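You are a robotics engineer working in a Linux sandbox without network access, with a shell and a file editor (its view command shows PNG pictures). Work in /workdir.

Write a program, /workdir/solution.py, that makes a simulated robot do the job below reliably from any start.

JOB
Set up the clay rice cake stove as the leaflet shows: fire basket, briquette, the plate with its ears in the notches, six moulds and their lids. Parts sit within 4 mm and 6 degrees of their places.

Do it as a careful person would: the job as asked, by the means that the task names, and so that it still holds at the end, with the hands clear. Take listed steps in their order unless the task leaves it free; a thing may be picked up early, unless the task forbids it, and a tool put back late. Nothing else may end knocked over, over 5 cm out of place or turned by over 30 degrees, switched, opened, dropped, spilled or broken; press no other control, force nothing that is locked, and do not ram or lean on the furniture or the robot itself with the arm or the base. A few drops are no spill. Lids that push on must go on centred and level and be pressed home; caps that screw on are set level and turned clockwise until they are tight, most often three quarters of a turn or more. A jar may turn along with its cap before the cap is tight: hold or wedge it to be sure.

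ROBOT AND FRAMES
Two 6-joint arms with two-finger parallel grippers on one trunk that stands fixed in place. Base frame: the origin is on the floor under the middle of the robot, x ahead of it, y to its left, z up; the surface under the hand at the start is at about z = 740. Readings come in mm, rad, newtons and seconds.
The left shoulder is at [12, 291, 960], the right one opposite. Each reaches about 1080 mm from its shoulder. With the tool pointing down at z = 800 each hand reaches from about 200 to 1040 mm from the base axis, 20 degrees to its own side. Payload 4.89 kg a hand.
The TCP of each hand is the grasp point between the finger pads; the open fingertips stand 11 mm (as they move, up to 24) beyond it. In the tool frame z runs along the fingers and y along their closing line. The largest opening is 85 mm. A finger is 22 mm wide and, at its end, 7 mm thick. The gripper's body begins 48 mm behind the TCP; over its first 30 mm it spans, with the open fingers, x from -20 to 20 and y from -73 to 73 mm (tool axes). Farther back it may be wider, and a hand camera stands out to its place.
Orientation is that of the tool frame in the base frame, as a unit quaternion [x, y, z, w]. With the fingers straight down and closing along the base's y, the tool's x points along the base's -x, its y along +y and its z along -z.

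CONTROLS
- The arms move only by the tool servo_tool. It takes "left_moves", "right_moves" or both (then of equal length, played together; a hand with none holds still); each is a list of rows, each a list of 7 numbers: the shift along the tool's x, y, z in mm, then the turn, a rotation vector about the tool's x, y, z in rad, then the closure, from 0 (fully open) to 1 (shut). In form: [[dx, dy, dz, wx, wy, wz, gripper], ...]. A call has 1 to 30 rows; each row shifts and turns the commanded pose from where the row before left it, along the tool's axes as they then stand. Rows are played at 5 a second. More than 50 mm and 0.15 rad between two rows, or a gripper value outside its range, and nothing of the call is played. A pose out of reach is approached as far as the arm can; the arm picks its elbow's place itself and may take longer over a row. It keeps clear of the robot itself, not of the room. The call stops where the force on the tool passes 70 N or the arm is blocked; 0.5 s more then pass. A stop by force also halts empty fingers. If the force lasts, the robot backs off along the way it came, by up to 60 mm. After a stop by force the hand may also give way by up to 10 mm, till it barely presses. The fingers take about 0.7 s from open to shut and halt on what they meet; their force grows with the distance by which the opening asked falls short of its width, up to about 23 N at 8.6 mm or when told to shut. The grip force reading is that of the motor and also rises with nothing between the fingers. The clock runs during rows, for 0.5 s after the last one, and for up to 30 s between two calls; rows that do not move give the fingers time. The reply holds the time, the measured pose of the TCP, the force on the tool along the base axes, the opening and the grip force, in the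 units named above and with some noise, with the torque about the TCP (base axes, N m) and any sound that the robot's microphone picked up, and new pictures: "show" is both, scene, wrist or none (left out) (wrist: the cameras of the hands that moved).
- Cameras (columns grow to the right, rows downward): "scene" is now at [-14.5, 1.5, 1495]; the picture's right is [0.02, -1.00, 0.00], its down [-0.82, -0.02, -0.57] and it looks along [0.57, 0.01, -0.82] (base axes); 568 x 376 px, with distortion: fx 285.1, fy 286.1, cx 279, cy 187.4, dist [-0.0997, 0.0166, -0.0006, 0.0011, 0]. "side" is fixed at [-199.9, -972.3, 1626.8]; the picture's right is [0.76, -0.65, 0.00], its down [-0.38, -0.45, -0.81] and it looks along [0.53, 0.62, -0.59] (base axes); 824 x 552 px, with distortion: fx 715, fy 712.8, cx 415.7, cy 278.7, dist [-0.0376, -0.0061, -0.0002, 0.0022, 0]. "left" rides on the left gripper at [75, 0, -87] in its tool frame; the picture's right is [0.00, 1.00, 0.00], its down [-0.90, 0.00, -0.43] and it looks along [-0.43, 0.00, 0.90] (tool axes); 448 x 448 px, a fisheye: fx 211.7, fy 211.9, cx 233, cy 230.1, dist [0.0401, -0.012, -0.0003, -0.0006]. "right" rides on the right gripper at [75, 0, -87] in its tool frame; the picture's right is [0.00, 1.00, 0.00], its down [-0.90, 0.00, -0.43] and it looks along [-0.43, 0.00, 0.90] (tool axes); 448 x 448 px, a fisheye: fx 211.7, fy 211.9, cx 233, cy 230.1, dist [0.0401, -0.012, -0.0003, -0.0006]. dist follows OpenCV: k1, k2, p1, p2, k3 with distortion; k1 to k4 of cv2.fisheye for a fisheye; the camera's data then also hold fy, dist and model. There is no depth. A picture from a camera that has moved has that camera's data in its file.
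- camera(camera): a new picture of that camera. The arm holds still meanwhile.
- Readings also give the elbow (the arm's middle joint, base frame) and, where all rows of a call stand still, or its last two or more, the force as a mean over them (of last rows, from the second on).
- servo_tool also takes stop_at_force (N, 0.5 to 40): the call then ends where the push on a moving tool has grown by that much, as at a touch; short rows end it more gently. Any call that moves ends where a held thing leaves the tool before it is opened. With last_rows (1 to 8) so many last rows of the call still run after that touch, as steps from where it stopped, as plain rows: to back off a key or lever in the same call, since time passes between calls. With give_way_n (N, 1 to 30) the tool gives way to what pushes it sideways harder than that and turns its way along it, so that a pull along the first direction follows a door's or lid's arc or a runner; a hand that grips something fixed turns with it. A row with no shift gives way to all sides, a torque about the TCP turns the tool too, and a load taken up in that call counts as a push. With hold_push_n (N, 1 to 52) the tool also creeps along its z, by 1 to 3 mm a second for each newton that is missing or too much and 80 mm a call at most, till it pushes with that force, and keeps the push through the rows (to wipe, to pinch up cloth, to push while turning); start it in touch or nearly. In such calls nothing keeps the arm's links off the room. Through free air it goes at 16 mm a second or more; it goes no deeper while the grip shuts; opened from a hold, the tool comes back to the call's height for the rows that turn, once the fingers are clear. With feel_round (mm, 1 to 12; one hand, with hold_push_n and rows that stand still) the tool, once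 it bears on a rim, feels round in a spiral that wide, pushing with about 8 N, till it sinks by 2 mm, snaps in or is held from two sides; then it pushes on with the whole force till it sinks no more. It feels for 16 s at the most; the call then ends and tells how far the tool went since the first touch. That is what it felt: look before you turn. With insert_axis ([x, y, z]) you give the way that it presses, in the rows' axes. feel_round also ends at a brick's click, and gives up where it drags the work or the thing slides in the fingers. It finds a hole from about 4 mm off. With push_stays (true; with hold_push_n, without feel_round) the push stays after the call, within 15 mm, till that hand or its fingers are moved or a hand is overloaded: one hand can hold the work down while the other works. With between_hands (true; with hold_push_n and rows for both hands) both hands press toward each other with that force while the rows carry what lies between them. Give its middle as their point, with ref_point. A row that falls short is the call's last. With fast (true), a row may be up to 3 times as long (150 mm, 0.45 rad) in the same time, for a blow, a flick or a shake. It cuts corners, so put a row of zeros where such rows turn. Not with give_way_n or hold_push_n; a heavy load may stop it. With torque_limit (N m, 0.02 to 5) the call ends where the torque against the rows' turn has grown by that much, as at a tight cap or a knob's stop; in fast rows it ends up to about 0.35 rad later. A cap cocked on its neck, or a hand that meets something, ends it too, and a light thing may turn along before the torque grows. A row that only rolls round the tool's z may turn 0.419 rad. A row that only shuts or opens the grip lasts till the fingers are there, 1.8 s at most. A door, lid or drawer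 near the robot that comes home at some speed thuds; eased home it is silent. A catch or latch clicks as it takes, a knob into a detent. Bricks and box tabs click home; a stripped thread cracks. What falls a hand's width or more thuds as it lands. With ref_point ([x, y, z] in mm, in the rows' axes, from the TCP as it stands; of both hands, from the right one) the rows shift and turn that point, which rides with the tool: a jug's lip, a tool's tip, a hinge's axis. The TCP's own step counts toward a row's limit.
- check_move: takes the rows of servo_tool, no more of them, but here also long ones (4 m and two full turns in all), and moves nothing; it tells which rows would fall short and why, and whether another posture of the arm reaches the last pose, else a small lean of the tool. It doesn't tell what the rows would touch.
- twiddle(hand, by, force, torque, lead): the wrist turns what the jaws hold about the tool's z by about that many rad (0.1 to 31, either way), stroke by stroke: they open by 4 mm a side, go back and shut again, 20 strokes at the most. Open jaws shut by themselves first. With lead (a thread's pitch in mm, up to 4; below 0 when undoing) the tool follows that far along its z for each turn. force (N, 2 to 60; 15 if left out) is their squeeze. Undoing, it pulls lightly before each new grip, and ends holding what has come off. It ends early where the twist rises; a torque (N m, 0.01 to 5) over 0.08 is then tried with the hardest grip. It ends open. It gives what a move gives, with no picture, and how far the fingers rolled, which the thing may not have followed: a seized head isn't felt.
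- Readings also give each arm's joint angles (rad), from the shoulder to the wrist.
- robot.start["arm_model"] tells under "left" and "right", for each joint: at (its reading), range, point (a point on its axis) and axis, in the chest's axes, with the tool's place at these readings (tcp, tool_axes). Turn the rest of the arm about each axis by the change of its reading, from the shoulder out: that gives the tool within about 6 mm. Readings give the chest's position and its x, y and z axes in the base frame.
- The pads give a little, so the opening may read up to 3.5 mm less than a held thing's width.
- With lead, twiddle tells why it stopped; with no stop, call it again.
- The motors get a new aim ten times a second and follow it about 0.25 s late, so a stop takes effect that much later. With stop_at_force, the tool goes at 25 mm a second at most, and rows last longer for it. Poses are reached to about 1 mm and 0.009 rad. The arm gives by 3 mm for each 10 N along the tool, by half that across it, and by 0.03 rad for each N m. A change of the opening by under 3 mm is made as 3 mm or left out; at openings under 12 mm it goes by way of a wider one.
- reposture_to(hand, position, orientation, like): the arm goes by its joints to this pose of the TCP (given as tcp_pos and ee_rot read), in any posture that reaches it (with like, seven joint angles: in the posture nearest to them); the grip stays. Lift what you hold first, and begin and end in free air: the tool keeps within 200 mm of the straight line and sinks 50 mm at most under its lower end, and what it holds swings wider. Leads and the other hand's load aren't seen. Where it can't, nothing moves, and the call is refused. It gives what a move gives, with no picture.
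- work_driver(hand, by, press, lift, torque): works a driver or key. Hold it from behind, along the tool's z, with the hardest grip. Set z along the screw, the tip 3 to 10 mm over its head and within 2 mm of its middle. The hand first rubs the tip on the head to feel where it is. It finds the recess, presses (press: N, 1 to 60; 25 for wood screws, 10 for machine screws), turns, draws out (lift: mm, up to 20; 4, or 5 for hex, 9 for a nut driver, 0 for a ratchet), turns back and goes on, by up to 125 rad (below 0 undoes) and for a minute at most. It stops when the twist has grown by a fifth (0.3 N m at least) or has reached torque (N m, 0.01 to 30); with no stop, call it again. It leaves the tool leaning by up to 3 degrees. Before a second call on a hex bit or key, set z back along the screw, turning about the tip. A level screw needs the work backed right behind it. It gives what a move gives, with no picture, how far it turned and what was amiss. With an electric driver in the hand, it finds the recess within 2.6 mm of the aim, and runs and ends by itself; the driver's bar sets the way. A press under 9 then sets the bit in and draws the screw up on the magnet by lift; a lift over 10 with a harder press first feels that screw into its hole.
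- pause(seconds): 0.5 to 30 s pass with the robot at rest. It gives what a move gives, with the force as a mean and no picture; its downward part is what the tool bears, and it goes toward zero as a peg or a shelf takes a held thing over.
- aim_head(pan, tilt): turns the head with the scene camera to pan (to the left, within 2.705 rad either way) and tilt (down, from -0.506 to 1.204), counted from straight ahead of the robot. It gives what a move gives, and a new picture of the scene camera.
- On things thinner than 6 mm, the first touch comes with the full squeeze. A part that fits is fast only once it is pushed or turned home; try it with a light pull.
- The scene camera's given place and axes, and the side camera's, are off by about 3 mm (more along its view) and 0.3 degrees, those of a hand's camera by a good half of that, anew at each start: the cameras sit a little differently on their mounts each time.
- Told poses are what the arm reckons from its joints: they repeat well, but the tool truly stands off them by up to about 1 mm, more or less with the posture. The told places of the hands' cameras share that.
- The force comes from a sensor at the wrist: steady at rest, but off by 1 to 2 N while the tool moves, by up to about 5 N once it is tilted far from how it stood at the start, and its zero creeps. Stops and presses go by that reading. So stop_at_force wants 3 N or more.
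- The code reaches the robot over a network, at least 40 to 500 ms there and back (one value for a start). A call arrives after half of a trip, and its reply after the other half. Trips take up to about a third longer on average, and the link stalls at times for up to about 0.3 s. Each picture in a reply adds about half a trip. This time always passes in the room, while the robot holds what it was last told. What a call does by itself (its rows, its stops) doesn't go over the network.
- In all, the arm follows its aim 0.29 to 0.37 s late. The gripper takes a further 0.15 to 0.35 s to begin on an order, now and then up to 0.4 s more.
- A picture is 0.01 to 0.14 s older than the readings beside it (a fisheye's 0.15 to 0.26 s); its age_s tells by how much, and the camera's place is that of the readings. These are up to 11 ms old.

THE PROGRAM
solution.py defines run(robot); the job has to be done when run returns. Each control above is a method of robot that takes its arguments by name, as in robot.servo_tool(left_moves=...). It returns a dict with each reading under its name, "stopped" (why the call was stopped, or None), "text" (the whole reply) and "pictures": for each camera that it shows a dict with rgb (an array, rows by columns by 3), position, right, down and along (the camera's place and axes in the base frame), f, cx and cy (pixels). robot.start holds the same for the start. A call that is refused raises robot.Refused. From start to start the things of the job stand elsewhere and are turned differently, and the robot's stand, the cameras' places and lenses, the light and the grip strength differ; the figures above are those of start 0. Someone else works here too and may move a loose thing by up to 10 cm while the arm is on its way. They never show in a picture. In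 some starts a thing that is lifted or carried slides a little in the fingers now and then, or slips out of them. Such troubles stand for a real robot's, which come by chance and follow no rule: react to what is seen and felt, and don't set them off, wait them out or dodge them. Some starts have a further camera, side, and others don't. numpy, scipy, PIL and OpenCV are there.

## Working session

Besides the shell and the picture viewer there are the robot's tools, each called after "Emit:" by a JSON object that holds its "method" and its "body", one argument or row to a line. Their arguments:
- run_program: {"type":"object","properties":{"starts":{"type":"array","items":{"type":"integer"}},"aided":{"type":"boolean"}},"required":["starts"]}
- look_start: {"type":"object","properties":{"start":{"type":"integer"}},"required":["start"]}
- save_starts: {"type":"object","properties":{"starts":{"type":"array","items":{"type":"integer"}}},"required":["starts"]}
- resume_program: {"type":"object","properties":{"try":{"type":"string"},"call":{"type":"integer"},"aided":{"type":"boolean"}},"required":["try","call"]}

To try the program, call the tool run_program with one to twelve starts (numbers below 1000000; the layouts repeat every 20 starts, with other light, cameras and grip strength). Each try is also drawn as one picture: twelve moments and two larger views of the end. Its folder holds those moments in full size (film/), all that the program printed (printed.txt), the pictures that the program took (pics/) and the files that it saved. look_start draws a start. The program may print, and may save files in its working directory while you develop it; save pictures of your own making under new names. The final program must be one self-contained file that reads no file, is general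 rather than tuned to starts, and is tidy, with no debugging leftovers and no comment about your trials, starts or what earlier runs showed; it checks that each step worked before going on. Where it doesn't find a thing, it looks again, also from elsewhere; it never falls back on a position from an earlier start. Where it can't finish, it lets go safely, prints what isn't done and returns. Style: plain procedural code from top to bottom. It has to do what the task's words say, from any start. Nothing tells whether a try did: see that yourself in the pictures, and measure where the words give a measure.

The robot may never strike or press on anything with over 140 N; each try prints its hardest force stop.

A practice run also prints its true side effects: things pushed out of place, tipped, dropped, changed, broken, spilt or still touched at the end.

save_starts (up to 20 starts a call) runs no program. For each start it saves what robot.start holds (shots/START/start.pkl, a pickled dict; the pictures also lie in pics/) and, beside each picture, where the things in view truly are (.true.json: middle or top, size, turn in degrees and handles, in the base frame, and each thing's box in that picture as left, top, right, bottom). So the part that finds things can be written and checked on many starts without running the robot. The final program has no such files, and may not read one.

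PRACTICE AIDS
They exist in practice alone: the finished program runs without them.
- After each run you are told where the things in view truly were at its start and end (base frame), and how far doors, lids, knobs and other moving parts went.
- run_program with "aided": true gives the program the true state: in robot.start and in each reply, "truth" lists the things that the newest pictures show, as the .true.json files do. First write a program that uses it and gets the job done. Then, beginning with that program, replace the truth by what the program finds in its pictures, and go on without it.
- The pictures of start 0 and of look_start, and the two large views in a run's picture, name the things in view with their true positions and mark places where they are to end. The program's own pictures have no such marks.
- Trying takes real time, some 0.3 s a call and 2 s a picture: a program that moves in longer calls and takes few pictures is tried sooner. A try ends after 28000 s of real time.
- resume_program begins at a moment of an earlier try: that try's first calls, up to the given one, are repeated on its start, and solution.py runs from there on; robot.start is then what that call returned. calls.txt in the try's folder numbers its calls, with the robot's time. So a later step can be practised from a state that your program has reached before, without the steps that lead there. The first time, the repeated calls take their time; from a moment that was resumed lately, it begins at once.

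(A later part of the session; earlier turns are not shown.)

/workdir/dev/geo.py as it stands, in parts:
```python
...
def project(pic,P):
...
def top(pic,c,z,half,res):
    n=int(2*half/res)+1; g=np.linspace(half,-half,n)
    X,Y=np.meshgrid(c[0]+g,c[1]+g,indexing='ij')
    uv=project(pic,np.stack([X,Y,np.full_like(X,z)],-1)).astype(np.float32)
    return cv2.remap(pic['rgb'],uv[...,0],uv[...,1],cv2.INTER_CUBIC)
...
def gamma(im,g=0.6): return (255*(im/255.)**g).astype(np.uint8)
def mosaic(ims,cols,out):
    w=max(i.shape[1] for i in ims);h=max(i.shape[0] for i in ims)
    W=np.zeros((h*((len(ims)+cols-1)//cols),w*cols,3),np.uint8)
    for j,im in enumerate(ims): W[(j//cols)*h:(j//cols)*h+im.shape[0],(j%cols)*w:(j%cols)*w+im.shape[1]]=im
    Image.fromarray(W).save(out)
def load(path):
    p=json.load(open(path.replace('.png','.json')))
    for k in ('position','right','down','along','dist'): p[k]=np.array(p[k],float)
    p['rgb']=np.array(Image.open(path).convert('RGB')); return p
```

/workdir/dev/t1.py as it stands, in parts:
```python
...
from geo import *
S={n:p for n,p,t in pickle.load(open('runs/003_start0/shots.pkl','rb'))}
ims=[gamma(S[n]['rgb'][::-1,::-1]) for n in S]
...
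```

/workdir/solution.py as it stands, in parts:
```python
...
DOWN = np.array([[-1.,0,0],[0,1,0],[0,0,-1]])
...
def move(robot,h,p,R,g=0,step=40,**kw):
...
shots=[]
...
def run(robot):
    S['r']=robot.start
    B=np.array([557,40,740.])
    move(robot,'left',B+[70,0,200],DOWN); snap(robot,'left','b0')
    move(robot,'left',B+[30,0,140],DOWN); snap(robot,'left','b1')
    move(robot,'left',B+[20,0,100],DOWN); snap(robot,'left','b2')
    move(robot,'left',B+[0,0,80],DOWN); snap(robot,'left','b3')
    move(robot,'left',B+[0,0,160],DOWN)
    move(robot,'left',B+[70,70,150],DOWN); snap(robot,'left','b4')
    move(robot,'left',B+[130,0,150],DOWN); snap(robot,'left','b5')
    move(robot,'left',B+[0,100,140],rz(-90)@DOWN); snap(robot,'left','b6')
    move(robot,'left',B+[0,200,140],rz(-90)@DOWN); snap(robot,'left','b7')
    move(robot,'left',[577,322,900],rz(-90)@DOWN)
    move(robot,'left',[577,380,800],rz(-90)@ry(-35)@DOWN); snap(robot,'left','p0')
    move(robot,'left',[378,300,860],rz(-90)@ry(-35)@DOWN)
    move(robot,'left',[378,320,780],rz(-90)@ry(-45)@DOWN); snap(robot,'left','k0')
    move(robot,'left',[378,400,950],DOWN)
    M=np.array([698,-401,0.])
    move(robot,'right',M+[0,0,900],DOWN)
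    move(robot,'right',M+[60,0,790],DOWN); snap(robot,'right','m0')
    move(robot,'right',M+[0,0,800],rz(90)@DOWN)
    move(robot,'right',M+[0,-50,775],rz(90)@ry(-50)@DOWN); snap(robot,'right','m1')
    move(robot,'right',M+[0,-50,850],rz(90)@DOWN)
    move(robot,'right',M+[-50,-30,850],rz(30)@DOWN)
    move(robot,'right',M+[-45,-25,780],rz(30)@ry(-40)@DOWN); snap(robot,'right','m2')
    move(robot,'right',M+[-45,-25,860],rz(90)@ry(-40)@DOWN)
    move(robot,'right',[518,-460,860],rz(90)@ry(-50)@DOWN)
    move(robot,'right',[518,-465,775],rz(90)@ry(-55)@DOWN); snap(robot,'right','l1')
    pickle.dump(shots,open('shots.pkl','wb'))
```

View /workdir/dev/a.png

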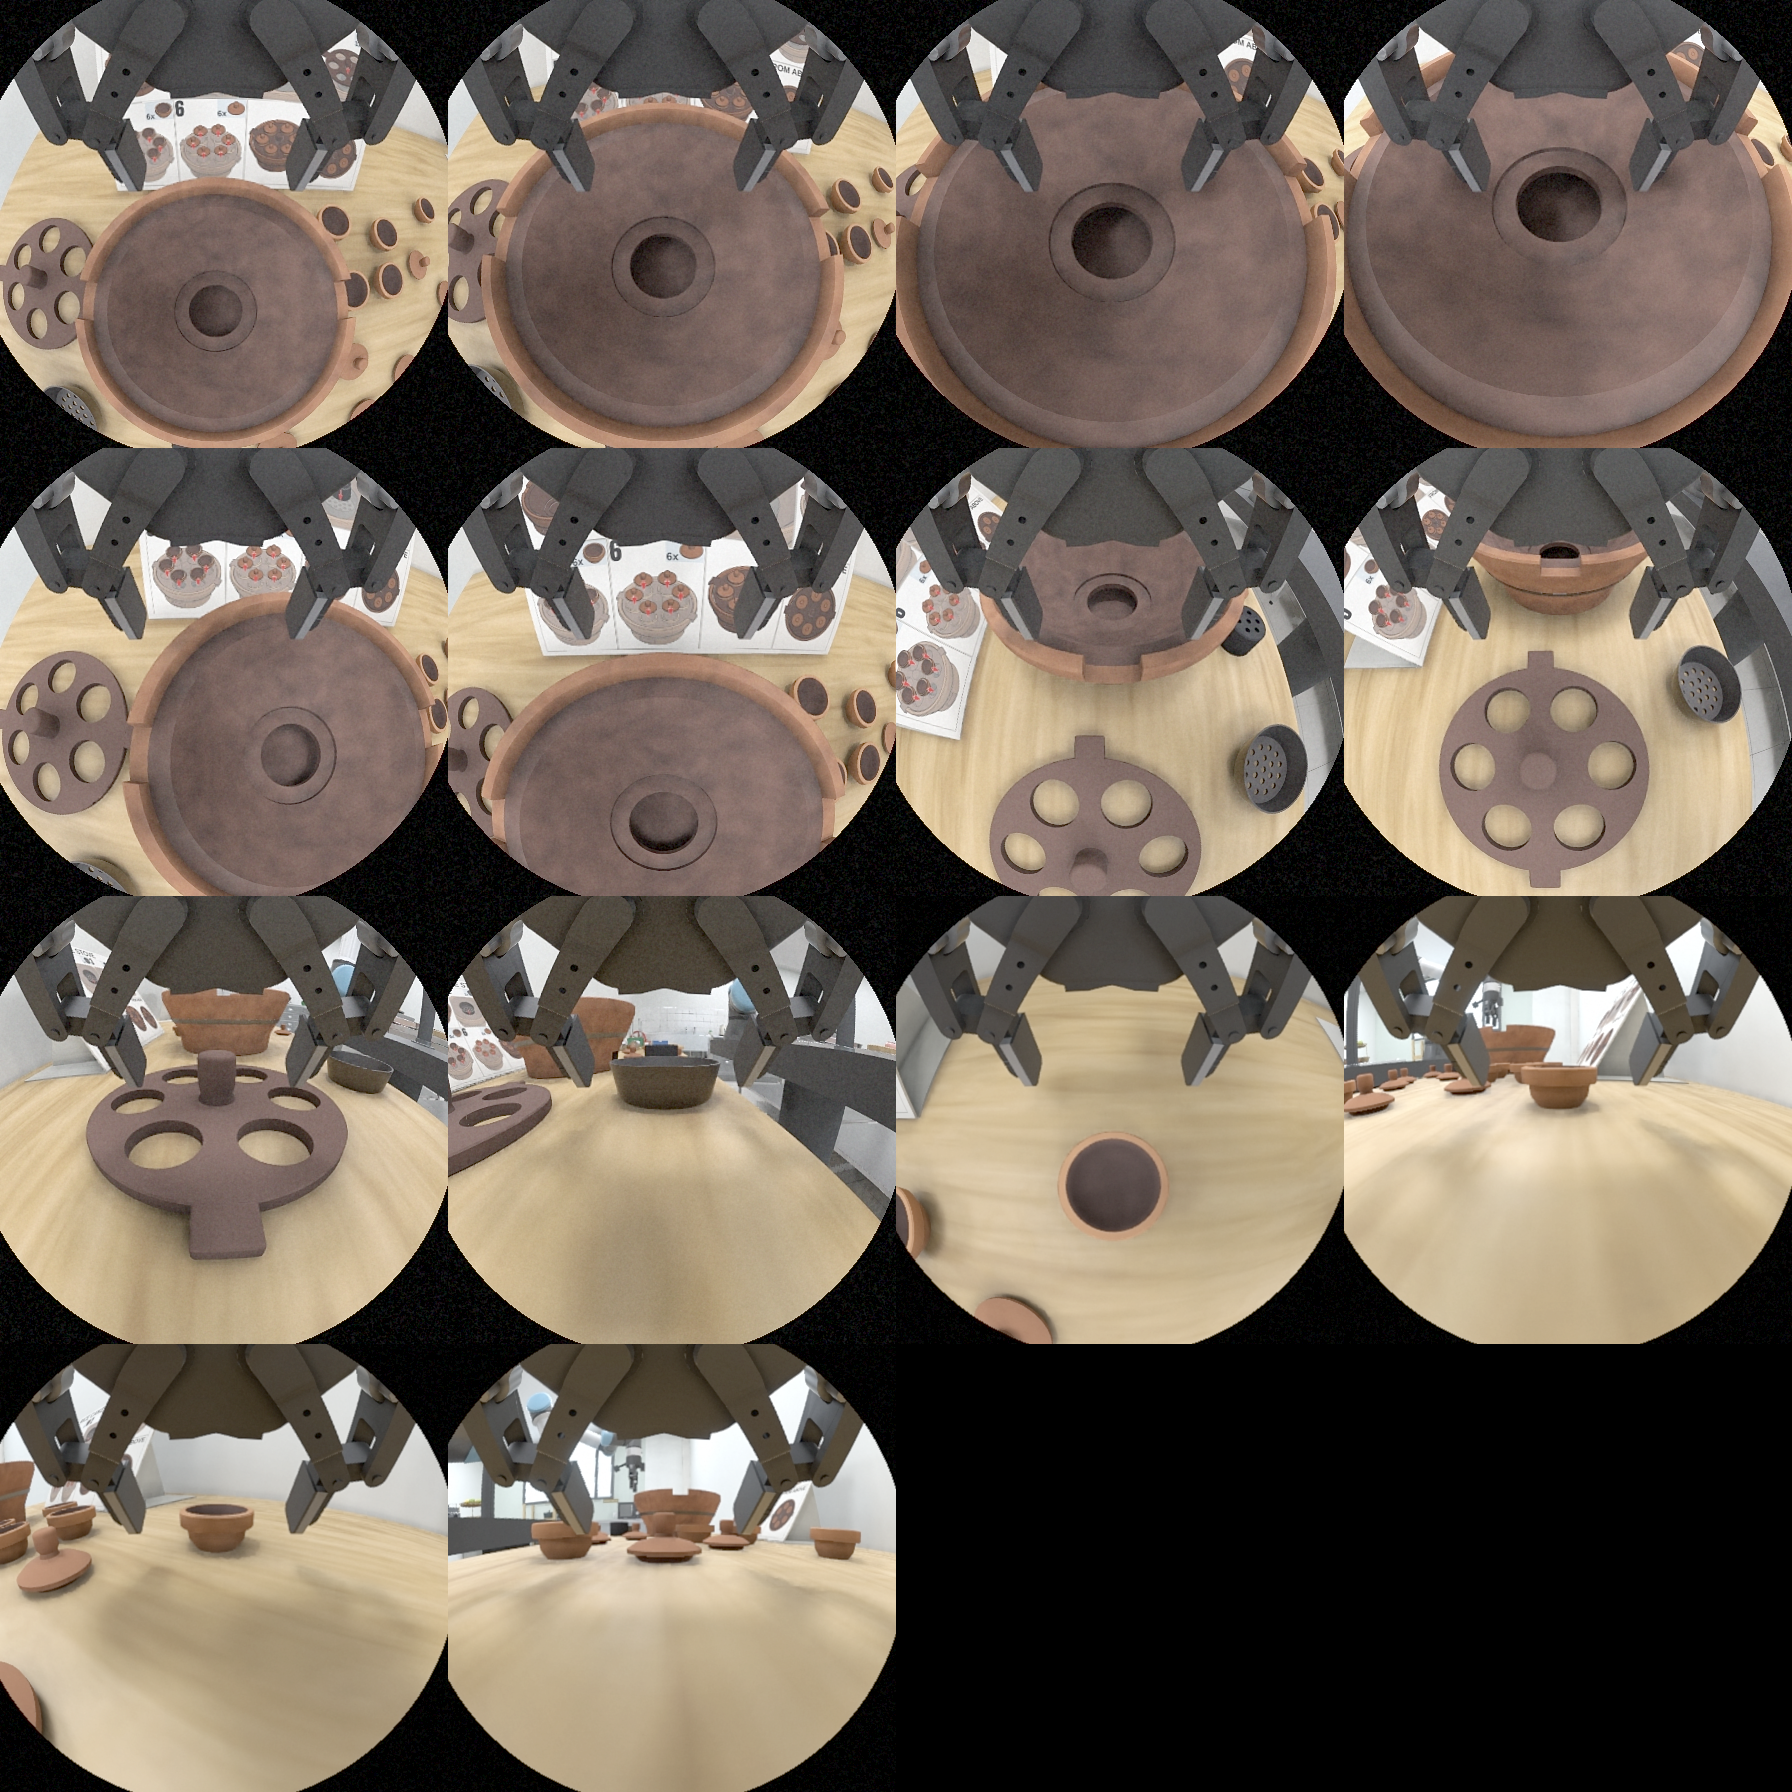

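View /workdir/dev/b.png

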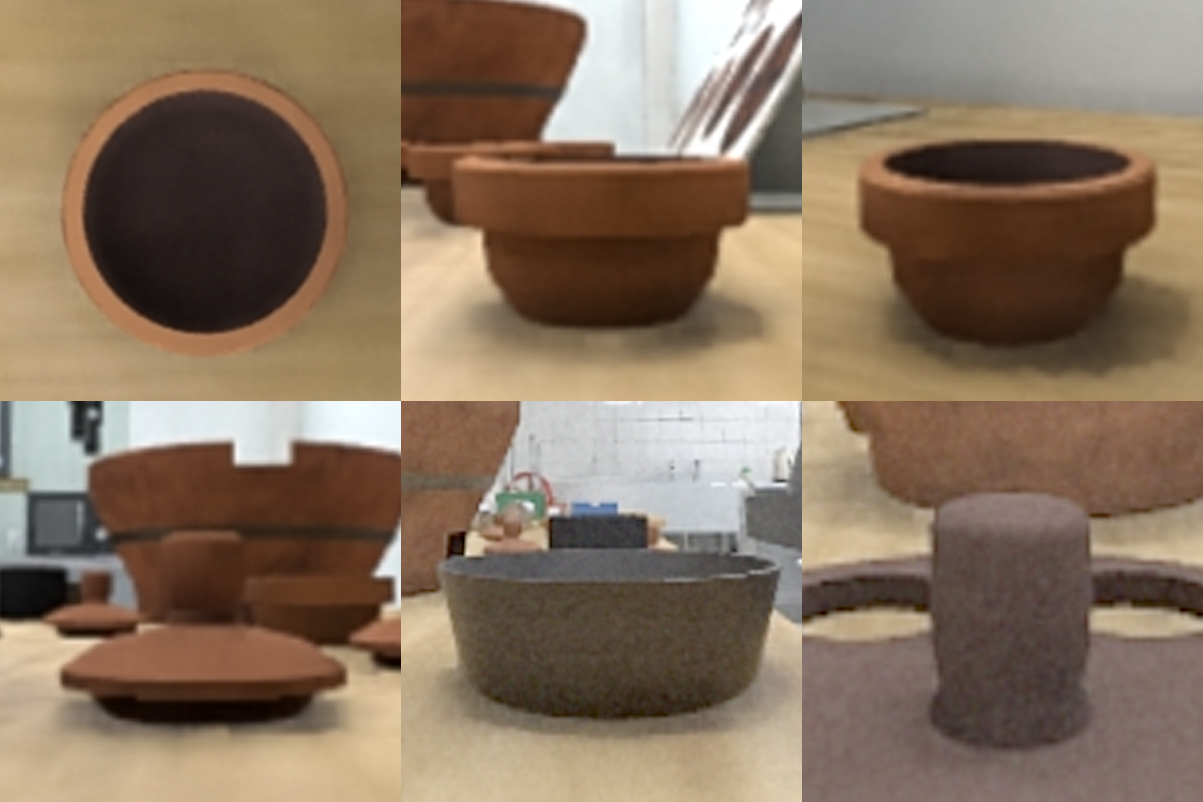

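```bash
cd /workdir; cat > dev/t2.py <<'EOF'
import sys; sys.path.insert(0,'dev')
from geo import *
from scipy.ndimage import map_coordinates
S={n:p for n,p,t in pickle.load(open('runs/003_start0/shots.pkl','rb'))}
S.update({n:p for n,p,t in pickle.load(open('runs/002_start0/shots.pkl','rb'))})
def prof(names,c,rs,zs,a=np.radians(np.arange(0,360,3))):
    out=[]
    for n in names:
        p=S[n]; g=np.log(p['rgb'].astype(float)[...,0]+10)
        Z,R,A=np.meshgrid(zs,rs,a,indexing='ij')
        uv=project(p,np.stack([c[0]+R*np.cos(A),c[1]+R*np.sin(A),Z],-1))
        v=map_coordinates(g,[uv[...,1],uv[...,0]],order=1)
        d=np.gradient(v,axis=1)
        out.append(np.median(d,axis=2))
    return np.array(out)
rs=np.arange(15,130,0.25); zs=np.arange(745,870,0.25)
o=prof(['b0','b1','b2','b4','b5','brazier','brazier2'],[557,40],rs,zs,np.radians(np.arange(0,360,6)))
m=o.mean(0)
im=np.clip(128+m*6000,0,255).astype(np.uint8)[::-1]
im=cv2.resize(im,None,fx=2,fy=2)
im=cv2.cvtColor(im,cv2.COLOR_GRAY2RGB)
for r in range(20,130,10): cv2.putText(im,str(r),(int((r-15)*8)-8,990),0,0.4,(255,0,0)); cv2.line(im,(int((r-15)*8),995),(int((r-15)*8),1000),(255,0,0))
for z in range(750,870,10): cv2.putText(im,str(z),(0,int((870-z)*8)+4),0,0.4,(255,0,0))
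Image.fromarray(im).save('dev/a.png')
from scipy.ndimage import maximum_filter
am=np.abs(m); pk=np.argwhere((am==maximum_filter(am,(25,9)))&(am>0.006))
for i,j in pk: print(zs[i],rs[j],round(m[i,j],3))
ims=[gamma(top(S['b0'],[557,40],858,140,0.4)),gamma(top(S['plate'],[577,322],751,140,0.4))]
mosaic(ims,2,'dev/b.png')
EOF
python3 dev/t2.py
```

```text
749.5 28.5 -0.006
759.5 27.0 -0.008
766.5 23.5 -0.008
768.75 30.5 0.026
770.25 23.5 -0.009
773.0 21.5 -0.008
774.75 24.25 -0.008
775.0 31.5 0.028
778.25 23.25 -0.008
778.25 45.5 -0.007
778.5 48.5 0.018
780.75 17.75 -0.007
781.0 44.25 -0.007
781.25 20.25 -0.007
782.25 21.75 -0.007
784.0 18.5 -0.006
785.25 16.5 -0.007
786.5 25.25 0.008
786.75 41.25 -0.008
792.75 28.25 0.017
794.0 44.5 0.012
832.5 129.0 0.009
837.75 126.0 0.008
838.25 124.5 0.008
841.0 118.5 0.008
844.0 116.75 0.009
844.5 121.0 0.008
844.75 115.25 0.009
846.5 119.75 0.008
848.25 123.5 0.007
851.75 110.75 0.007
854.5 116.75 0.012
855.75 113.75 0.01
856.5 112.5 0.01
860.25 109.25 0.011
862.0 105.75 0.008
```

View /workdir/dev/a.png

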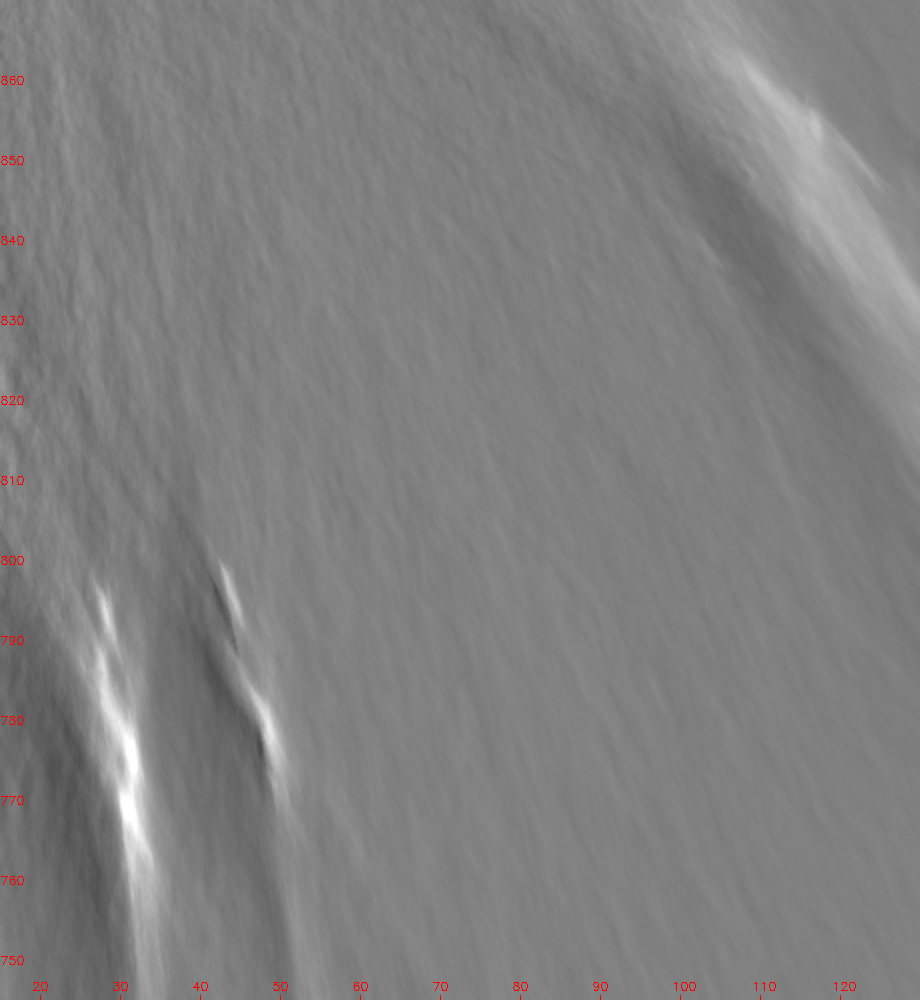

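View /workdir/dev/b.png

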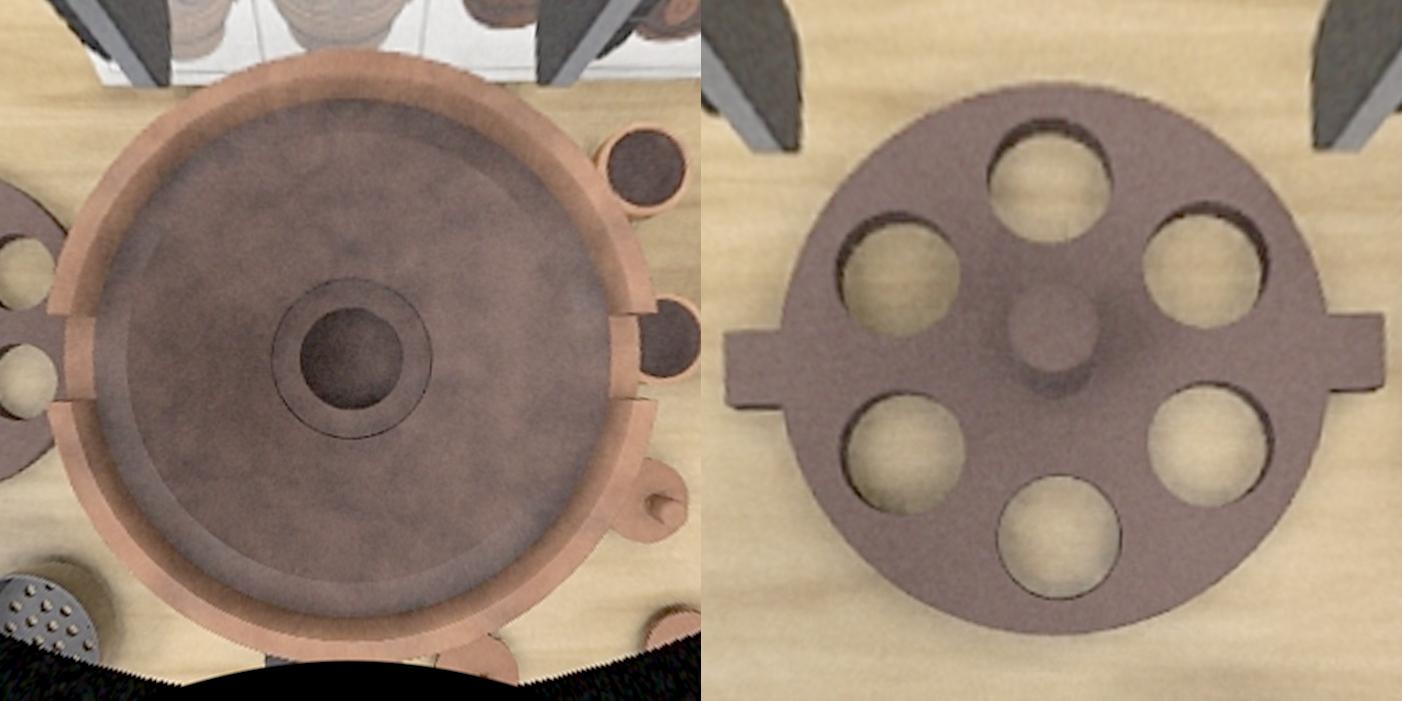

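```bash
cd /workdir; python3 - <<'EOF'
s=open('/workdir/solution.py').read()
i=s.index("    B=np.array([557,40,740.])")
s=s[:i]+'''    B=np.array([557,40,740.])
    def probe(p,g,name,R=DOWN,d=25):
        move(robot,'left',p,R,g)
        r=robot.pause(seconds=0.5); S['r']=r; f0=r['left_contact_force']
        r=robot.servo_tool(left_moves=[[0,0,1,0,0,0,g]]*d,stop_at_force=3); S['r']=r
        r2=robot.pause(seconds=0.5); S['r']=r2
        print('PROBE',name,r['left_tcp_pos'],r['left_contact_force'],r2['left_tcp_pos'],r2['left_contact_force'],f0,r2['left_opening'],r['stopped'])
        move(robot,'left',p,R,g)
    move(robot,'left',[400,360,950],DOWN)
    for k in range(3):
        r=robot.pause(seconds=0.5); S['r']=r; print(r['left_tcp_pos'],r['left_ee_rot'])
    for k in range(3):
        r=robot.servo_tool(left_moves=[[0,0,0,0,0,0,0]]); S['r']=r; print(r['left_tcp_pos'],r['left_ee_rot'])
    print(r['text'])
    for k in range(4):
        move(robot,'left',[400,360,950],DOWN); print(S['r']['left_ee_rot'])
    for k in range(6):
        r=robot.servo_tool(left_moves=[[0.3,0,0,0,0,0,0]]); S['r']=r; print(r['left_tcp_pos'],r['left_ee_rot'])
    print(robot.check_move(left_moves=[[0,0,100,0,0,0,0],[-900,0,0,0,0,0,0]]))
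    print(robot.check_move(left_moves=[[0,0,100,0,0,0,0]]))
    for g in (0,0.15,0.3,0.5,0.65,0.8,1):
        probe([400,400,772],g,'table%.2f'%g)
    move(robot,'left',[400,400,950],DOWN,1)
    move(robot,'left',B+[0,0,210],DOWN,1)
    probe(B+[0,39,75],1,'seat39')
    move(robot,'left',B+[0,0,210],DOWN,1)
    probe(B+[0,0,150],1,'air',d=3)
    probe(B+[0,-118,150],1,'notch')
    move(robot,'left',B+[0,-118,170],DOWN,1)
    probe(B+[-118,0,155],1,'rim')
    print(S['r']['text'])
'''
open('/workdir/solution.py','w').write(s)
EOF
```

```text
(no output)
```

Emit:
{"method": "run_program", "body": {
  "starts": [0],
  "aided": true
}}

```text
start 0: the program ran to its end; ended at 132 s after 78 calls; force stops 0; side effects: none; picture: runs/004_start0/film.png
truly, at the start (base frame, mm): fire basket middle [378.0, 242.0, 757.0], turned -103.0 degrees; charcoal briquette middle [383.0, 62.0, 762.0], turned 4.0 degrees; mould plate middle [577.0, 322.0, 765.0], turned -89.0 degrees; clay mould middle [673.0, -140.0, 755.0], turned -42.0 degrees; clay lid middle [463.0, -154.0, 757.0], turned -112.0 degrees; clay mould middle [650.0, -242.0, 755.0], turned -85.0 degrees; clay lid middle [592.0, -335.0, 757.0], turned 75.0 degrees; clay mould middle [698.0, -401.0, 755.0], turned 21.0 degrees; clay lid middle [518.0, -420.0, 757.0], turned 179.0 degrees; clay mould middle [569.0, -150.0, 755.0], turned -78.0 degrees; clay lid middle [347.0, -42.0, 757.0], turned 73.0 degrees; clay mould middle [573.0, -229.0, 755.0], turned -90.0 degrees; clay lid middle [412.0, -270.0, 757.0], turned 94.0 degrees; clay mould middle [433.0, -407.0, 755.0], turned 29.0 degrees; clay lid middle [362.0, -182.0, 757.0], turned 177.0 degrees; clay brazier middle [557.0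, 40.0, 799.0], turned -90.0 degrees
truly, at the end (base frame, mm): fire basket middle [378.0, 242.0, 757.0], turned -103.0 degrees; charcoal briquette middle [383.0, 62.0, 762.0], turned 4.0 degrees; mould plate middle [577.0, 322.0, 765.0], turned -89.0 degrees; clay mould middle [673.0, -140.0, 755.0], turned -42.0 degrees; clay lid middle [463.0, -154.0, 757.0], turned -112.0 degrees; clay mould middle [650.0, -242.0, 755.0], turned -85.0 degrees; clay lid middle [592.0, -335.0, 757.0], turned 75.0 degrees; clay mould middle [698.0, -401.0, 755.0], turned 21.0 degrees; clay lid middle [518.0, -420.0, 757.0], turned 179.0 degrees; clay mould middle [569.0, -150.0, 755.0], turned -78.0 degrees; clay lid middle [347.0, -42.0, 757.0], turned 73.0 degrees; clay mould middle [573.0, -229.0, 755.0], turned -90.0 degrees; clay lid middle [412.0, -270.0, 757.0], turned 94.0 degrees; clay mould middle [433.0, -407.0, 755.0], turned 29.0 degrees; clay lid middle [362.0, -182.0, 757.0], turned 177.0 degrees; clay brazier middle [557.0, 40.0, 799.0], turned -90.0 degrees
e left [400 400 772] [399.5, 399.8, 772.2] None 87.3
move left [400 400 950] [400.2, 400.3, 950.4] None 89.4
move left [557.  40. 950.] [557.2, 40.3, 951.5] None 92.5
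move left [557.  79. 815.] [557.4, 78.4, 814.9] None 94.3
PROBE seat39 [557.6, 78.3, 807.5] [-0.1, 0.0, 0.9] [557.7, 78.3, 807.5] [-0.6, -0.3, 0.4] [-0.1, -0.4, -0.1] 0.0 stopped in row 10 (left hand): the force on the tool changed by as much as was asked; the commanded pose now lies on the row's line, as far along as the tool got
move left [557.  79. 815.] [556.3, 79.4, 815.1] None 101.2
move left [557.  40. 950.] [557.5, 40.6, 950.7] None 103.1
move left [557.  40. 890.] [557.3, 40.2, 889.1] None 104.6
PROBE air [557.2, 40.1, 886.2] [0.0, 0.0, 0.0] [557.1, 40.1, 886.2] [-0.1, -0.1, 0.1] [0.0, 0.2, 0.5] 0.0 None
move left [557.  40. 890.] [557.2, 40.2, 890.6] None 109.9
move left [557. -78. 890.] [556.4, -78.7, 889.9] None 111.6
PROBE notch [556.8, -78.3, 866.7] [0.2, 0.1, 0.8] [556.8, -78.3, 866.7] [-0.1, 0.3, 0.8] [-0.4, 0.3, -0.2] 0.0 stopped in row 25 (left hand): the force on the tool changed by as much as was asked; the commanded pose now lies on the row's line, as far along as the tool got
move left [557. -78. 890.] [557.1, -77.4, 889.8] None 121.3
move left [557. -78. 910.] [556.8, -78.7, 910.5] None 122.6
move left [439.  40. 895.] [438.6, 39.8, 894.5] None 124.7
PROBE rim [438.7, 39.6, 881.6] [-0.3, 0.2, 0.4] [438.7, 39.6, 881.6] [0.2, 0.1, 0.5] [-0.3, -0.2, 0.3] 0.0 stopped in row 15 (left hand): the force on the tool changed by as much as was asked; the commanded pose now lies on the row's line, as far along as the tool got
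move left [439.  40. 895.] [438.5, 40.4, 894.7] None 132.3
clock: 132.3
left_tcp_pos: [438.5, 40.4, 894.7]
left_ee_rot: [0.0, 1.0, 0.0, 0.002]
left_contact_force: [-0.3, -0.3, -0.2]
left_wrist_torque: [0.04, -0.04, -0.01]
left_opening: 0.0
left_gripper_force: 16.6
left_joint angles: [0.534, 0.25, 0.0, 1.965, 2.217, 1.573, 0.536]
left_elbow: [146.9, 360.9, 1372.2]
right_tcp_pos: [487.0, -387.1, 1118.9]
right_ee_rot: [0.001, 1.0, -0.002, 0.0]
right_contact_force: [-0.2, 0.2, 0.3]
right_wrist_torque: [-0.03, -0.02, 0.01]
right_opening: 85.2
right_gripper_force: 0.2
right_joint angles: [-0.239, -0.201, 0.0, 1.812, 1.611, 1.573, -0.239]
right_elbow: [-20.9, -392.9, 1375.8]
left joints allow a turn about the tool's z of: [3.491, -2.443]
chest position: [-0.0, -0.0, 959.9]
chest axes: [[1.0, 0.0, 0.0], [0.0, 1.0, 0.0], [0.0, 0.0, 1.0]]
head pan, tilt: [0.019, 0.969]
```

```bash
cd /workdir; grep -v "^move left \[400 400" runs/004_start0/printed.txt | head -60 | cut -c1-420
```

```text
move left [400 360 950] [399.9, 359.4, 950.2] None 2.8
[400.1, 359.4, 950.3] [0.0, 1.0, 0.0, -0.001]
[400.1, 359.4, 950.3] [0.0, 1.0, 0.0, -0.001]
[400.1, 359.4, 950.3] [0.0, 1.0, 0.0, -0.001]
[400.1, 359.4, 950.3] [0.0, 1.0, 0.0, -0.001]
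[400.1, 359.4, 950.3] [0.0, 1.0, 0.0, -0.001]
[400.1, 359.4, 950.3] [0.0, 1.0, 0.0, -0.001]
clock: 9.9
left_tcp_pos: [400.1, 359.4, 950.3]
left_ee_rot: [0.0, 1.0, 0.0, -0.001]
left_contact_force: [0.3, -0.5, -0.1]
left_mean force: [0.28, -0.6, -0.06]
left_wrist_torque: [0.08, 0.03, 0.0]
left_opening: 85.2
left_gripper_force: 0.1
left_joint angles: [-0.222, -0.319, 0.0, 2.342, 2.019, 1.571, -0.222]
left_elbow: [-69.0, 384.1, 1362.9]
right_tcp_pos: [487.0, -386.9, 1118.9]
right_ee_rot: [0.001, 1.0, -0.002, 0.0]
right_contact_force: [-0.2, 0.0, 0.0]
right_mean force: [-0.15, -0.08, 0.08]
right_wrist_torque: [0.01, -0.02, 0.0]
right_opening: 85.2
right_gripper_force: 0.1
right_joint angles: [-0.239, -0.201, 0.0, 1.812, 1.611, 1.573, -0.237]
right_elbow: [-20.9, -392.9, 1375.8]
left joints allow a turn about the tool's z of: [2.793, -3.142]
chest position: [-0.0, -0.0, 959.9]
chest axes: [[1.0, 0.0, 0.0], [0.0, 1.0, 0.0], [0.0, 0.0, 1.0]]
head pan, tilt: [0.019, 0.969]
move left [400 360 950] [400.0, 360.6, 949.4] None 11.2
[0.0, 1.0, 0.0, -0.001]
move left [400 360 950] [400.1, 359.6, 950.3] None 12.4
[0.0, 1.0, 0.0, 0.004]
move left [400 360 950] [400.1, 359.5, 950.3] None 13.7
[0.0, 1.0, 0.0, -0.001]
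move left [400 360 950] [400.2, 360.8, 949.3] None 15.0
[0.0, 1.0, 0.0, -0.001]
[398.9, 360.5, 949.2] [0.0, 1.0, 0.0, -0.001]
[398.9, 360.5, 949.2] [0.0, 1.0, 0.0, -0.001]
[398.9, 360.5, 949.2] [0.0, 1.0, 0.0, -0.001]
[398.9, 360.5, 949.2] [0.0, 1.0, 0.0, -0.001]
[398.1, 360.5, 949.2] [0.0, 1.0, 0.0, -0.001]
[398.1, 360.5, 949.2] [0.0, 1.0, 0.0, -0.001]
{'stopped': None, 'text': 'left hand would fall short: row 2 (row 2: joint 3 at its end (1 is at the shoulder); short by 322.0 mm and 0.0 rad; no clear posture reaches the last pose from here)', 'left hand would fall short': 'row 2 (row 2: joint 3 at its end (1 is at the shoulder); short by 322.0 mm and 0.0 rad; no clear posture reaches the last pose from here)', 'truth': [{'name': 'fire basket', 'centre': [378.0, 24
{'stopped': None, 'text': 'every row is in reach', 'every row is in reach': '', 'truth': [{'name': 'fire basket', 'centre': [378.0, 242.0, 757.0], 'size': [97.0, 97.0, 34.0], 'yaw': -103.0, 'tilt': 0, 'foot_top_z': [740.0, 774.0]}, {'name': 'charcoal briquette', 'centre': [383.0, 62.0, 762.0], 'size': [58.0, 58.0, 44.0], 'yaw': 4.0, 'tilt': 0, 'foot_top_z': [740.0, 784.0]}, {'name': 'mould plate', 'centre': [577.0, 3
PROBE table0.00 [399.8, 400.3, 750.5] [0.3, -0.1, 0.2] [399.7, 400.3, 750.5] [0.3, -0.1, 0.4] [0.1, 0.1, 0.2] 85.2 stopped in row 25 (left hand): the force on the tool changed by as much as was asked; the commanded pose now lies on the row's line, as far along as the tool got
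PROBE table0.15 [400.4, 400.3, 755.5] [-0.2, -0.3, 0.6] [400.4, 400.3, 755.5] [-0.4, 0.1, 1.0] [-0.1, 0.0, -0.1] 72.4 stopped in row 19 (left hand): the force on the tool changed by as much as was asked; the commanded pose now lies on the row's line, as far along as the tool got
PROBE table0.30 [400.5, 400.0, 758.9] [0.0, -0.4, 0.4] [400.5, 400.0, 758.9] [-0.5, -0.4, 0.4] [-0.1, -0.1, 0.3] 59.2 stopped in row 15 (left hand): the force on the tool changed by as much as was asked; the commanded pose now lies on the row's line, as far along as the tool got
PROBE table0.50 [400.6, 400.1, 761.9] [0.2, -0.1, 0.7] [400.5, 400.1, 761.9] [0.2, -0.3, -0.1] [0.1, -0.3, 0.3] 42.4 stopped in row 12 (left hand): the force on the tool changed by as much as was asked; the commanded pose now lies on the row's line, as far along as the tool got
PROBE table0.65 [400.3, 400.2, 763.4] [-0.1, 0.0, 0.4] [400.3, 400.2, 763.4] [0.1, 0.0, 0.5] [0.0, -0.2, 0.2] 29.2 stopped in row 11 (left hand): the force on the tool changed by as much as was asked; the commanded pose now lies on the row's line, as far along as the tool got
PROBE table0.80 [400.3, 399.7, 763.9] [0.1, -0.2, 0.1] [400.3, 399.7, 763.9] [0.2, -0.4, 0.1] [-0.2, -0.1, -0.2] 17.2 stopped in row 11 (left hand): the force on the tool changed by as much as was asked; the commanded pose now lies on the row's line, as far along as the tool got
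PROBE table1.00 [400.2, 400.0, 763.6] [-0.2, -0.2, 0.6] [400.2, 400.0, 763.6] [0.2, -0.3, 0.3] [-0.4, -0.1, 0.2] 0.0 stopped in row 11 (left hand): the force on the tool changed by as much as was asked; the commanded pose now lies on the row's line, as far along as the tool got
move left [557.  40. 950.] [557.2, 40.3, 951.5] None 92.5
move left [557.  79. 815.] [557.4, 78.4, 814.9] None 94.3
PROBE seat39 [557.6, 78.3, 807.5] [-0.1, 0.0, 0.9] [557.7, 78.3, 807.5] [-0.6, -0.3, 0.4] [-0.1, -0.4, -0.1] 0.0 stopped in row 10 (left hand): the force on the tool changed by as much as was asked; the commanded pose now lies on the row's line, as far along as the tool got
move left [557.  79. 815.] [556.3, 79.4, 815.1] None 101.2
move left [557.  40. 950.] [557.5, 40.6, 950.7] None 103.1
move left [557.  40. 890.] [557.3, 40.2, 889.1] None 104.6
PROBE air [557.2, 40.1, 886.2] [0.0, 0.0, 0.0] [557.1, 40.1, 886.2] [-0.1, -0.1, 0.1] [0.0, 0.2, 0.5] 0.0 None
```

```bash
cd /workdir; cat > dev/aided1.py <<'EOF'
import numpy as np, pickle
from scipy.spatial.transform import Rotation as Rot

DOWN = np.array([[-1.,0,0],[0,1,0],[0,0,-1]])
def rz(a): return Rot.from_euler('z',a,degrees=True).as_matrix()
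def rx(a): return Rot.from_euler('x',a,degrees=True).as_matrix()
def ry(a): return Rot.from_euler('y',a,degrees=True).as_matrix()
def tip(w): return float(np.interp(w,[0,17,29,42,59,72,85],[23.6,23.9,23.4,21.9,18.9,15.5,10.5]))
S={}; CMD={}; G={'left':0.,'right':0.}; shots=[]; TR={}
def pose(h):
    return np.array(S['r'][h+'_tcp_pos'],float), Rot.from_quat(S['r'][h+'_ee_rot']).as_matrix()
def note(r):
    S['r']=r
def go(robot,h,way,step=45,still=1,name=None,**kw):
    p0,R0=CMD[h]; rows=[]
    for p,R in way:
        p=np.array(p,float)
        w=Rot.from_matrix(R0.T@R).as_rotvec()
        n=int(max(1,np.ceil(np.linalg.norm(p-p0)/step),np.ceil(np.linalg.norm(w)/0.14)))
        Rc=R0
        for i in range(n):
            rows.append([*map(float,Rc.T@(p-p0)/n),*map(float,w/n),G[h]]);Rc=Rc@Rot.from_rotvec(w/n).as_matrix()
        p0,R0=p,R
    rows+=[[0,0,0,0,0,0,G[h]]]*still
    CMD[h]=(p0,R0)
    for i in range(0,len(rows),30):
        k=dict(kw)
        if name and i+30>=len(rows): k['show']='wrist'
        note(robot.servo_tool(**{h+'_moves':rows[i:i+30]},**k))
        if S['r']['stopped']: break
    r=S['r']; pm,Rm=pose(h)
    print('%6.1f'%r['clock'],h,np.round(p0,1),'err',np.round(pm-p0,1),np.round(np.degrees(Rot.from_matrix(Rm@R0.T).as_rotvec()),1),'op',r[h+'_opening'],r[h+'_gripper_force'],'F',r[h+'_contact_force'],r[h+'_wrist_torque'],(r['stopped'] or '')[:150],[ (k,r[k]) for k in r if 'sound' in k or 'hear' in k])
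    if r['stopped'] or np.linalg.norm(pm-p0)>3: CMD[h]=(pm,Rm)
    if name and h in r['pictures']: shots.append((name,r['pictures'][h],r.get('truth'),pm,Rm,r[h+'_opening']))
    return r
def grip(robot,h,w):
    G[h]=float(np.clip(1-w/85.2,0,1))
    note(robot.servo_tool(**{h+'_moves':[[0,0,0,0,0,0,G[h]]]*2}))
    r=S['r']; print('   grip',w,r[h+'_opening'],r[h+'_gripper_force'],r[h+'_contact_force'],r['stopped'])
def truth(name,near):
    L=[t for t in S['r']['truth'] if t['name']==name]
    if not L: return None
    t=min(L,key=lambda t:np.linalg.norm(np.array(t['centre'][:2])-near[:2]))
    return t
def tell(name,near):
    t=truth(name,near); print('   TRUTH',t and (t['name'],t['centre'],t['yaw'],t['tilt'],t['foot_top_z']))
def transfer(robot,h,name,src,dst,Rs,Rd,off_s,off_d,w_open,w_rel,hover=45,ztop=930,tag=''):
    G[h]=1-w_open/85.2
    p=CMD[h][0]
    go(robot,h,[([p[0],p[1],max(p[2],ztop)],CMD[h][1]),([*(src+off_s)[:2],ztop],Rs),(src+off_s-Rs[:,2]*hover,Rs)],still=2,name=tag+'hover')
    t=truth(name,src)
    if np.linalg.norm(np.array(t['centre'][:2])-src[:2])>2:
        print('MOVED',t); src=np.array([*t['centre'][:2],src[2]])
        go(robot,h,[(src+off_s-Rs[:,2]*hover,Rs)])
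    go(robot,h,[(src+off_s,Rs)],step=20,name=tag+'at',still=2)
    grip(robot,h,0)
    go(robot,h,[(src+off_s+[0,0,30],Rs)],step=15,still=3,name=tag+'lift'); tell(name,src)
    go(robot,h,[([*(src+off_s)[:2],ztop],Rs),([*(dst+off_d)[:2],ztop],Rd),(dst+off_d+[0,0,25],Rd)],step=35,still=3,name=tag+'over'); tell(name,dst)
    go(robot,h,[(dst+off_d+[0,0,8],Rd)],step=10)
    go(robot,h,[(dst+off_d+[0,0,-8],Rd)],step=1.5,stop_at_force=4,still=0)
    grip(robot,h,w_rel)
    p=CMD[h][0]
    go(robot,h,[(p-Rd[:,2]*25,Rd),([p[0],p[1],ztop],Rd)],step=25,still=2,name=tag+'after'); tell(name,dst)
def run(robot):
    note(robot.start)
    for h in G: CMD[h]=pose(h)
    T=robot.start['truth']
    def find(n): return [t for t in T if t['name']==n]
    def foot(t): return np.array([*t['centre'][:2],740.])
    if find('clay brazier'): B=foot(find('clay brazier')[0])
    else: B=np.array([457,90,740.])
    h='left'
    Rb=rx(-11)@DOWN
    off=np.array([0,44.0,17])-Rb[:,2]*tip(2)
    try:
        transfer(robot,h,'fire basket',foot(find('fire basket')[0]),B+[0,0,42],Rb,Rb,off,off,26,14,tag='basket_')
        off=np.array([0,0,24+tip(58)])
        transfer(robot,h,'charcoal briquette',foot(find('charcoal briquette')[0]),B+[0,0,46],DOWN,DOWN,off,off,80,66,tag='briq_')
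        t=find('mould plate')[0]; a=(t['yaw']+90+90)%180-90
        off=np.array([0,0,20+tip(30)])
        transfer(robot,h,'mould plate',foot(t),B+[0,0,104],rz(a/2)@DOWN,rz(-a/2)@DOWN,off,off,60,50,tag='plate_')
        go(robot,h,[(B+[60,0,230],DOWN)],still=2,name='plate_left')
        go(robot,h,[([450,420,1000],DOWN)])
        h='right'
        go(robot,h,[(B+[60,0,230],DOWN)],still=2,name='plate_right')
        for n,z,wo,wr,gz in (('clay mould',115-17,76,66,19.5+tip(58)),('clay lid',115+13-4,40,30,19+tip(16))):
            for i,t in enumerate(find(n)):
                a=np.radians(60*i); yaw=(60*i+90)%180-90
                src=foot(t); d=src-B; ys=0
                if np.linalg.norm(d)<250: ys=np.degrees(np.arctan2(-d[1],-d[0]))
                if ys>135: ys-=180
                off=np.array([0,0,gz])
                transfer(robot,h,n,src,B+[71.5*np.cos(a),71.5*np.sin(a),z],rz(ys)@DOWN,rz(yaw)@DOWN,off,off,wo,wr,ztop=960,tag=n[5:]+str(i)+'_')
            go(robot,h,[(B+[60,0,230],DOWN)],still=2,name=n[5:]+'_done')
        go(robot,h,[([450,-420,1000],DOWN)])
    finally:
        pickle.dump(shots,open('shots.pkl','wb'))
EOF
cp dev/aided1.py solution.py
```

```text
(no output)
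```

Emit:
{"method": "run_program", "body": {
  "starts": [0],
  "aided": true
}}

```text
start 0: the program ran to its end; ended at 373 s after 141 calls; force stops 0; side effects: none; picture: runs/005_start0/film.png
truly, at the start (base frame, mm): fire basket middle [378.0, 242.0, 757.0], turned -103.0 degrees; charcoal briquette middle [383.0, 62.0, 762.0], turned 4.0 degrees; mould plate middle [577.0, 322.0, 765.0], turned -89.0 degrees; clay mould middle [673.0, -140.0, 755.0], turned -42.0 degrees; clay lid middle [463.0, -154.0, 757.0], turned -112.0 degrees; clay mould middle [650.0, -242.0, 755.0], turned -85.0 degrees; clay lid middle [592.0, -335.0, 757.0], turned 75.0 degrees; clay mould middle [698.0, -401.0, 755.0], turned 21.0 degrees; clay lid middle [518.0, -420.0, 757.0], turned 179.0 degrees; clay mould middle [569.0, -150.0, 755.0], turned -78.0 degrees; clay lid middle [347.0, -42.0, 757.0], turned 73.0 degrees; clay mould middle [573.0, -229.0, 755.0], turned -90.0 degrees; clay lid middle [412.0, -270.0, 757.0], turned 94.0 degrees; clay mould middle [433.0, -407.0, 755.0], turned 29.0 degrees; clay lid middle [362.0, -182.0, 757.0], turned 177.0 degrees; clay brazier middle [557.0, 40.0, 799.0], turned -90.0 degrees
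truly, at the end (base frame, mm): fire basket middle [558.0, 41.0, 801.0], turned -102.0 degrees; charcoal briquette middle [557.0, 39.0, 810.0], turned 4.0 degrees; mould plate middle [557.0, 40.0, 868.0], turned -89.0 degrees; clay mould middle [628.0, 40.0, 851.0], turned -164.0 degrees; clay lid middle [628.0, 40.0, 877.0], turned -176.0 degrees; clay mould middle [593.0, 103.0, 851.0], turned -25.0 degrees; clay lid middle [592.0, 102.0, 877.0], turned 136.0 degrees; clay mould middle [521.0, 102.0, 851.0], turned -39.0 degrees; clay lid middle [521.0, 101.0, 877.0], turned 118.0 degrees; clay mould middle [486.0, 40.0, 851.0], turned -171.0 degrees; clay lid middle [485.0, 40.0, 877.0], turned 51.0 degrees; clay mould middle [521.0, -23.0, 851.0], turned -30.0 degrees; clay lid middle [522.0, -21.0, 877.0], turned 154.0 degrees; clay mould middle [592.0, -21.0, 851.0], turned -32.0 degrees; clay lid middle [592.0, -22.0, 877.0], turned 117.0 degrees; bottom bearing middle [397.0, -630.0, 751.0], turned -90.0 degrees
] [0.04, 0.03, -0.03]  []
   TRUTH ('clay lid', [412.0, -269.0, 787.0], 94.0, 0, [770.0, 805.0])
 336.0 right [521.2 -21.9 931.9] err [-0.4  0.   0. ] [ 0.1 -0.1 -0.3] op 16.8 23.1 F [0.2, 0.5, 0.2] [-0.06, 0.04, 0.0]  []
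   TRUTH ('clay lid', [521.0, -21.0, 907.0], 154.0, 0, [889.0, 924.0])
 337.6 right [521.2 -21.9 914.9] err [-0.4 -0.2 -0.3] [ 0.1 -0.1 -0.3] op 16.8 22.5 F [0.0, 0.6, 0.2] [-0.05, 0.0, 0.01]  []
 340.4 right [521.2 -21.9 898.9] err [ 0.5 -0.1  4. ] [ 0.1 -0.1 -0.3] op 16.8 22.7 F [0.6, 0.8, 1.4] [-0.1, 0.11, 0.01] stopped in row 10 (right hand): the force on the tool changed by as much as was asked; the commanded pose now lies on the row's line, as far along as  []
   grip 30 29.6 0.1 [0.7, 0.7, 0.9] None
 344.1 right [521.8 -22.  960. ] err [-0.6 -0.1  0.2] [ 0.1 -0.1 -0.3] op 29.6 0.0 F [-0.1, 0.3, 0.4] [-0.03, -0.02, -0.01]  []
   TRUTH ('clay lid', [522.0, -21.0, 877.0], 154.0, 0, [860.0, 895.0])
 348.3 right [ 362.  -182.   827.9] err [-1.   0.3  0.3] [-0.1  0.1  0. ] op 39.6 0.1 F [0.1, 0.2, 0.5] [-0.03, 0.0, 0.0]  []
 350.3 right [ 362.  -182.   782.9] err [-0.9  0.3  0.3] [-0.1  0.1  0. ] op 39.6 0.1 F [0.4, 0.2, 1.0] [-0.02, 0.05, -0.01]  []
   grip 0 16.8 22.5 [0.5, 0.3, 0.8] None
 354.0 right [ 362.  -182.   812.9] err [-0.5  0.2  0.7] [-0.1  0.1  0. ] op 16.8 23.6 F [0.6, 0.7, -0.9] [-0.09, 0.07, -0.01]  []
   TRUTH ('clay lid', [362.0, -182.0, 788.0], 177.0, 0, [770.0, 805.0])
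 358.6 right [592.8 -21.9 931.9] err [-1.1  0.3 -0.2] [0.1 0.2 0.1] op 16.8 23.2 F [0.1, 0.4, 0.1] [-0.04, 0.01, 0.0]  []
   TRUTH ('clay lid', [592.0, -22.0, 906.0], 117.0, 0, [889.0, 924.0])
 360.2 right [592.8 -21.9 914.9] err [-1.1  0.4 -0.1] [0.1 0.2 0.1] op 16.8 22.8 F [0.1, 0.6, 0.3] [-0.08, 0.01, 0.0]  []
 363.0 right [592.8 -21.9 898.9] err [-0.5  0.3  4.4] [0.1 0.2 0.1] op 16.8 23.3 F [0.4, 0.5, 0.7] [-0.05, 0.06, -0.02] stopped in row 10 (right hand): the force on the tool changed by as much as was asked; the commanded pose now lies on the row's line, as far along as  []
   grip 30 29.6 0.1 [0.5, 0.6, 0.6] None
 366.5 right [592.2 -21.6 960. ] err [-0.3  0.   0.2] [ 0.1 -0.2  0.1] op 29.6 0.0 F [0.4, 0.6, 0.2] [-0.08, 0.07, -0.01]  []
   TRUTH ('clay lid', [592.0, -22.0, 877.0], 117.0, 0, [860.0, 895.0])
 369.6 right [617.  40. 970.] err [ 0.  -0.4 -0.8] [-0.1  0.   0. ] op 29.6 0.1 F [0.1, 0.4, 0.1] [-0.05, 0.01, -0.01]  []
 373.0 right [ 450. -420. 1000.] err [-1.4  0.8 -1.2] [0. 0. 0.] op 29.6 0.0 F [0.6, 0.8, 0.3] [-0.11, 0.09, 0.0]  []
```

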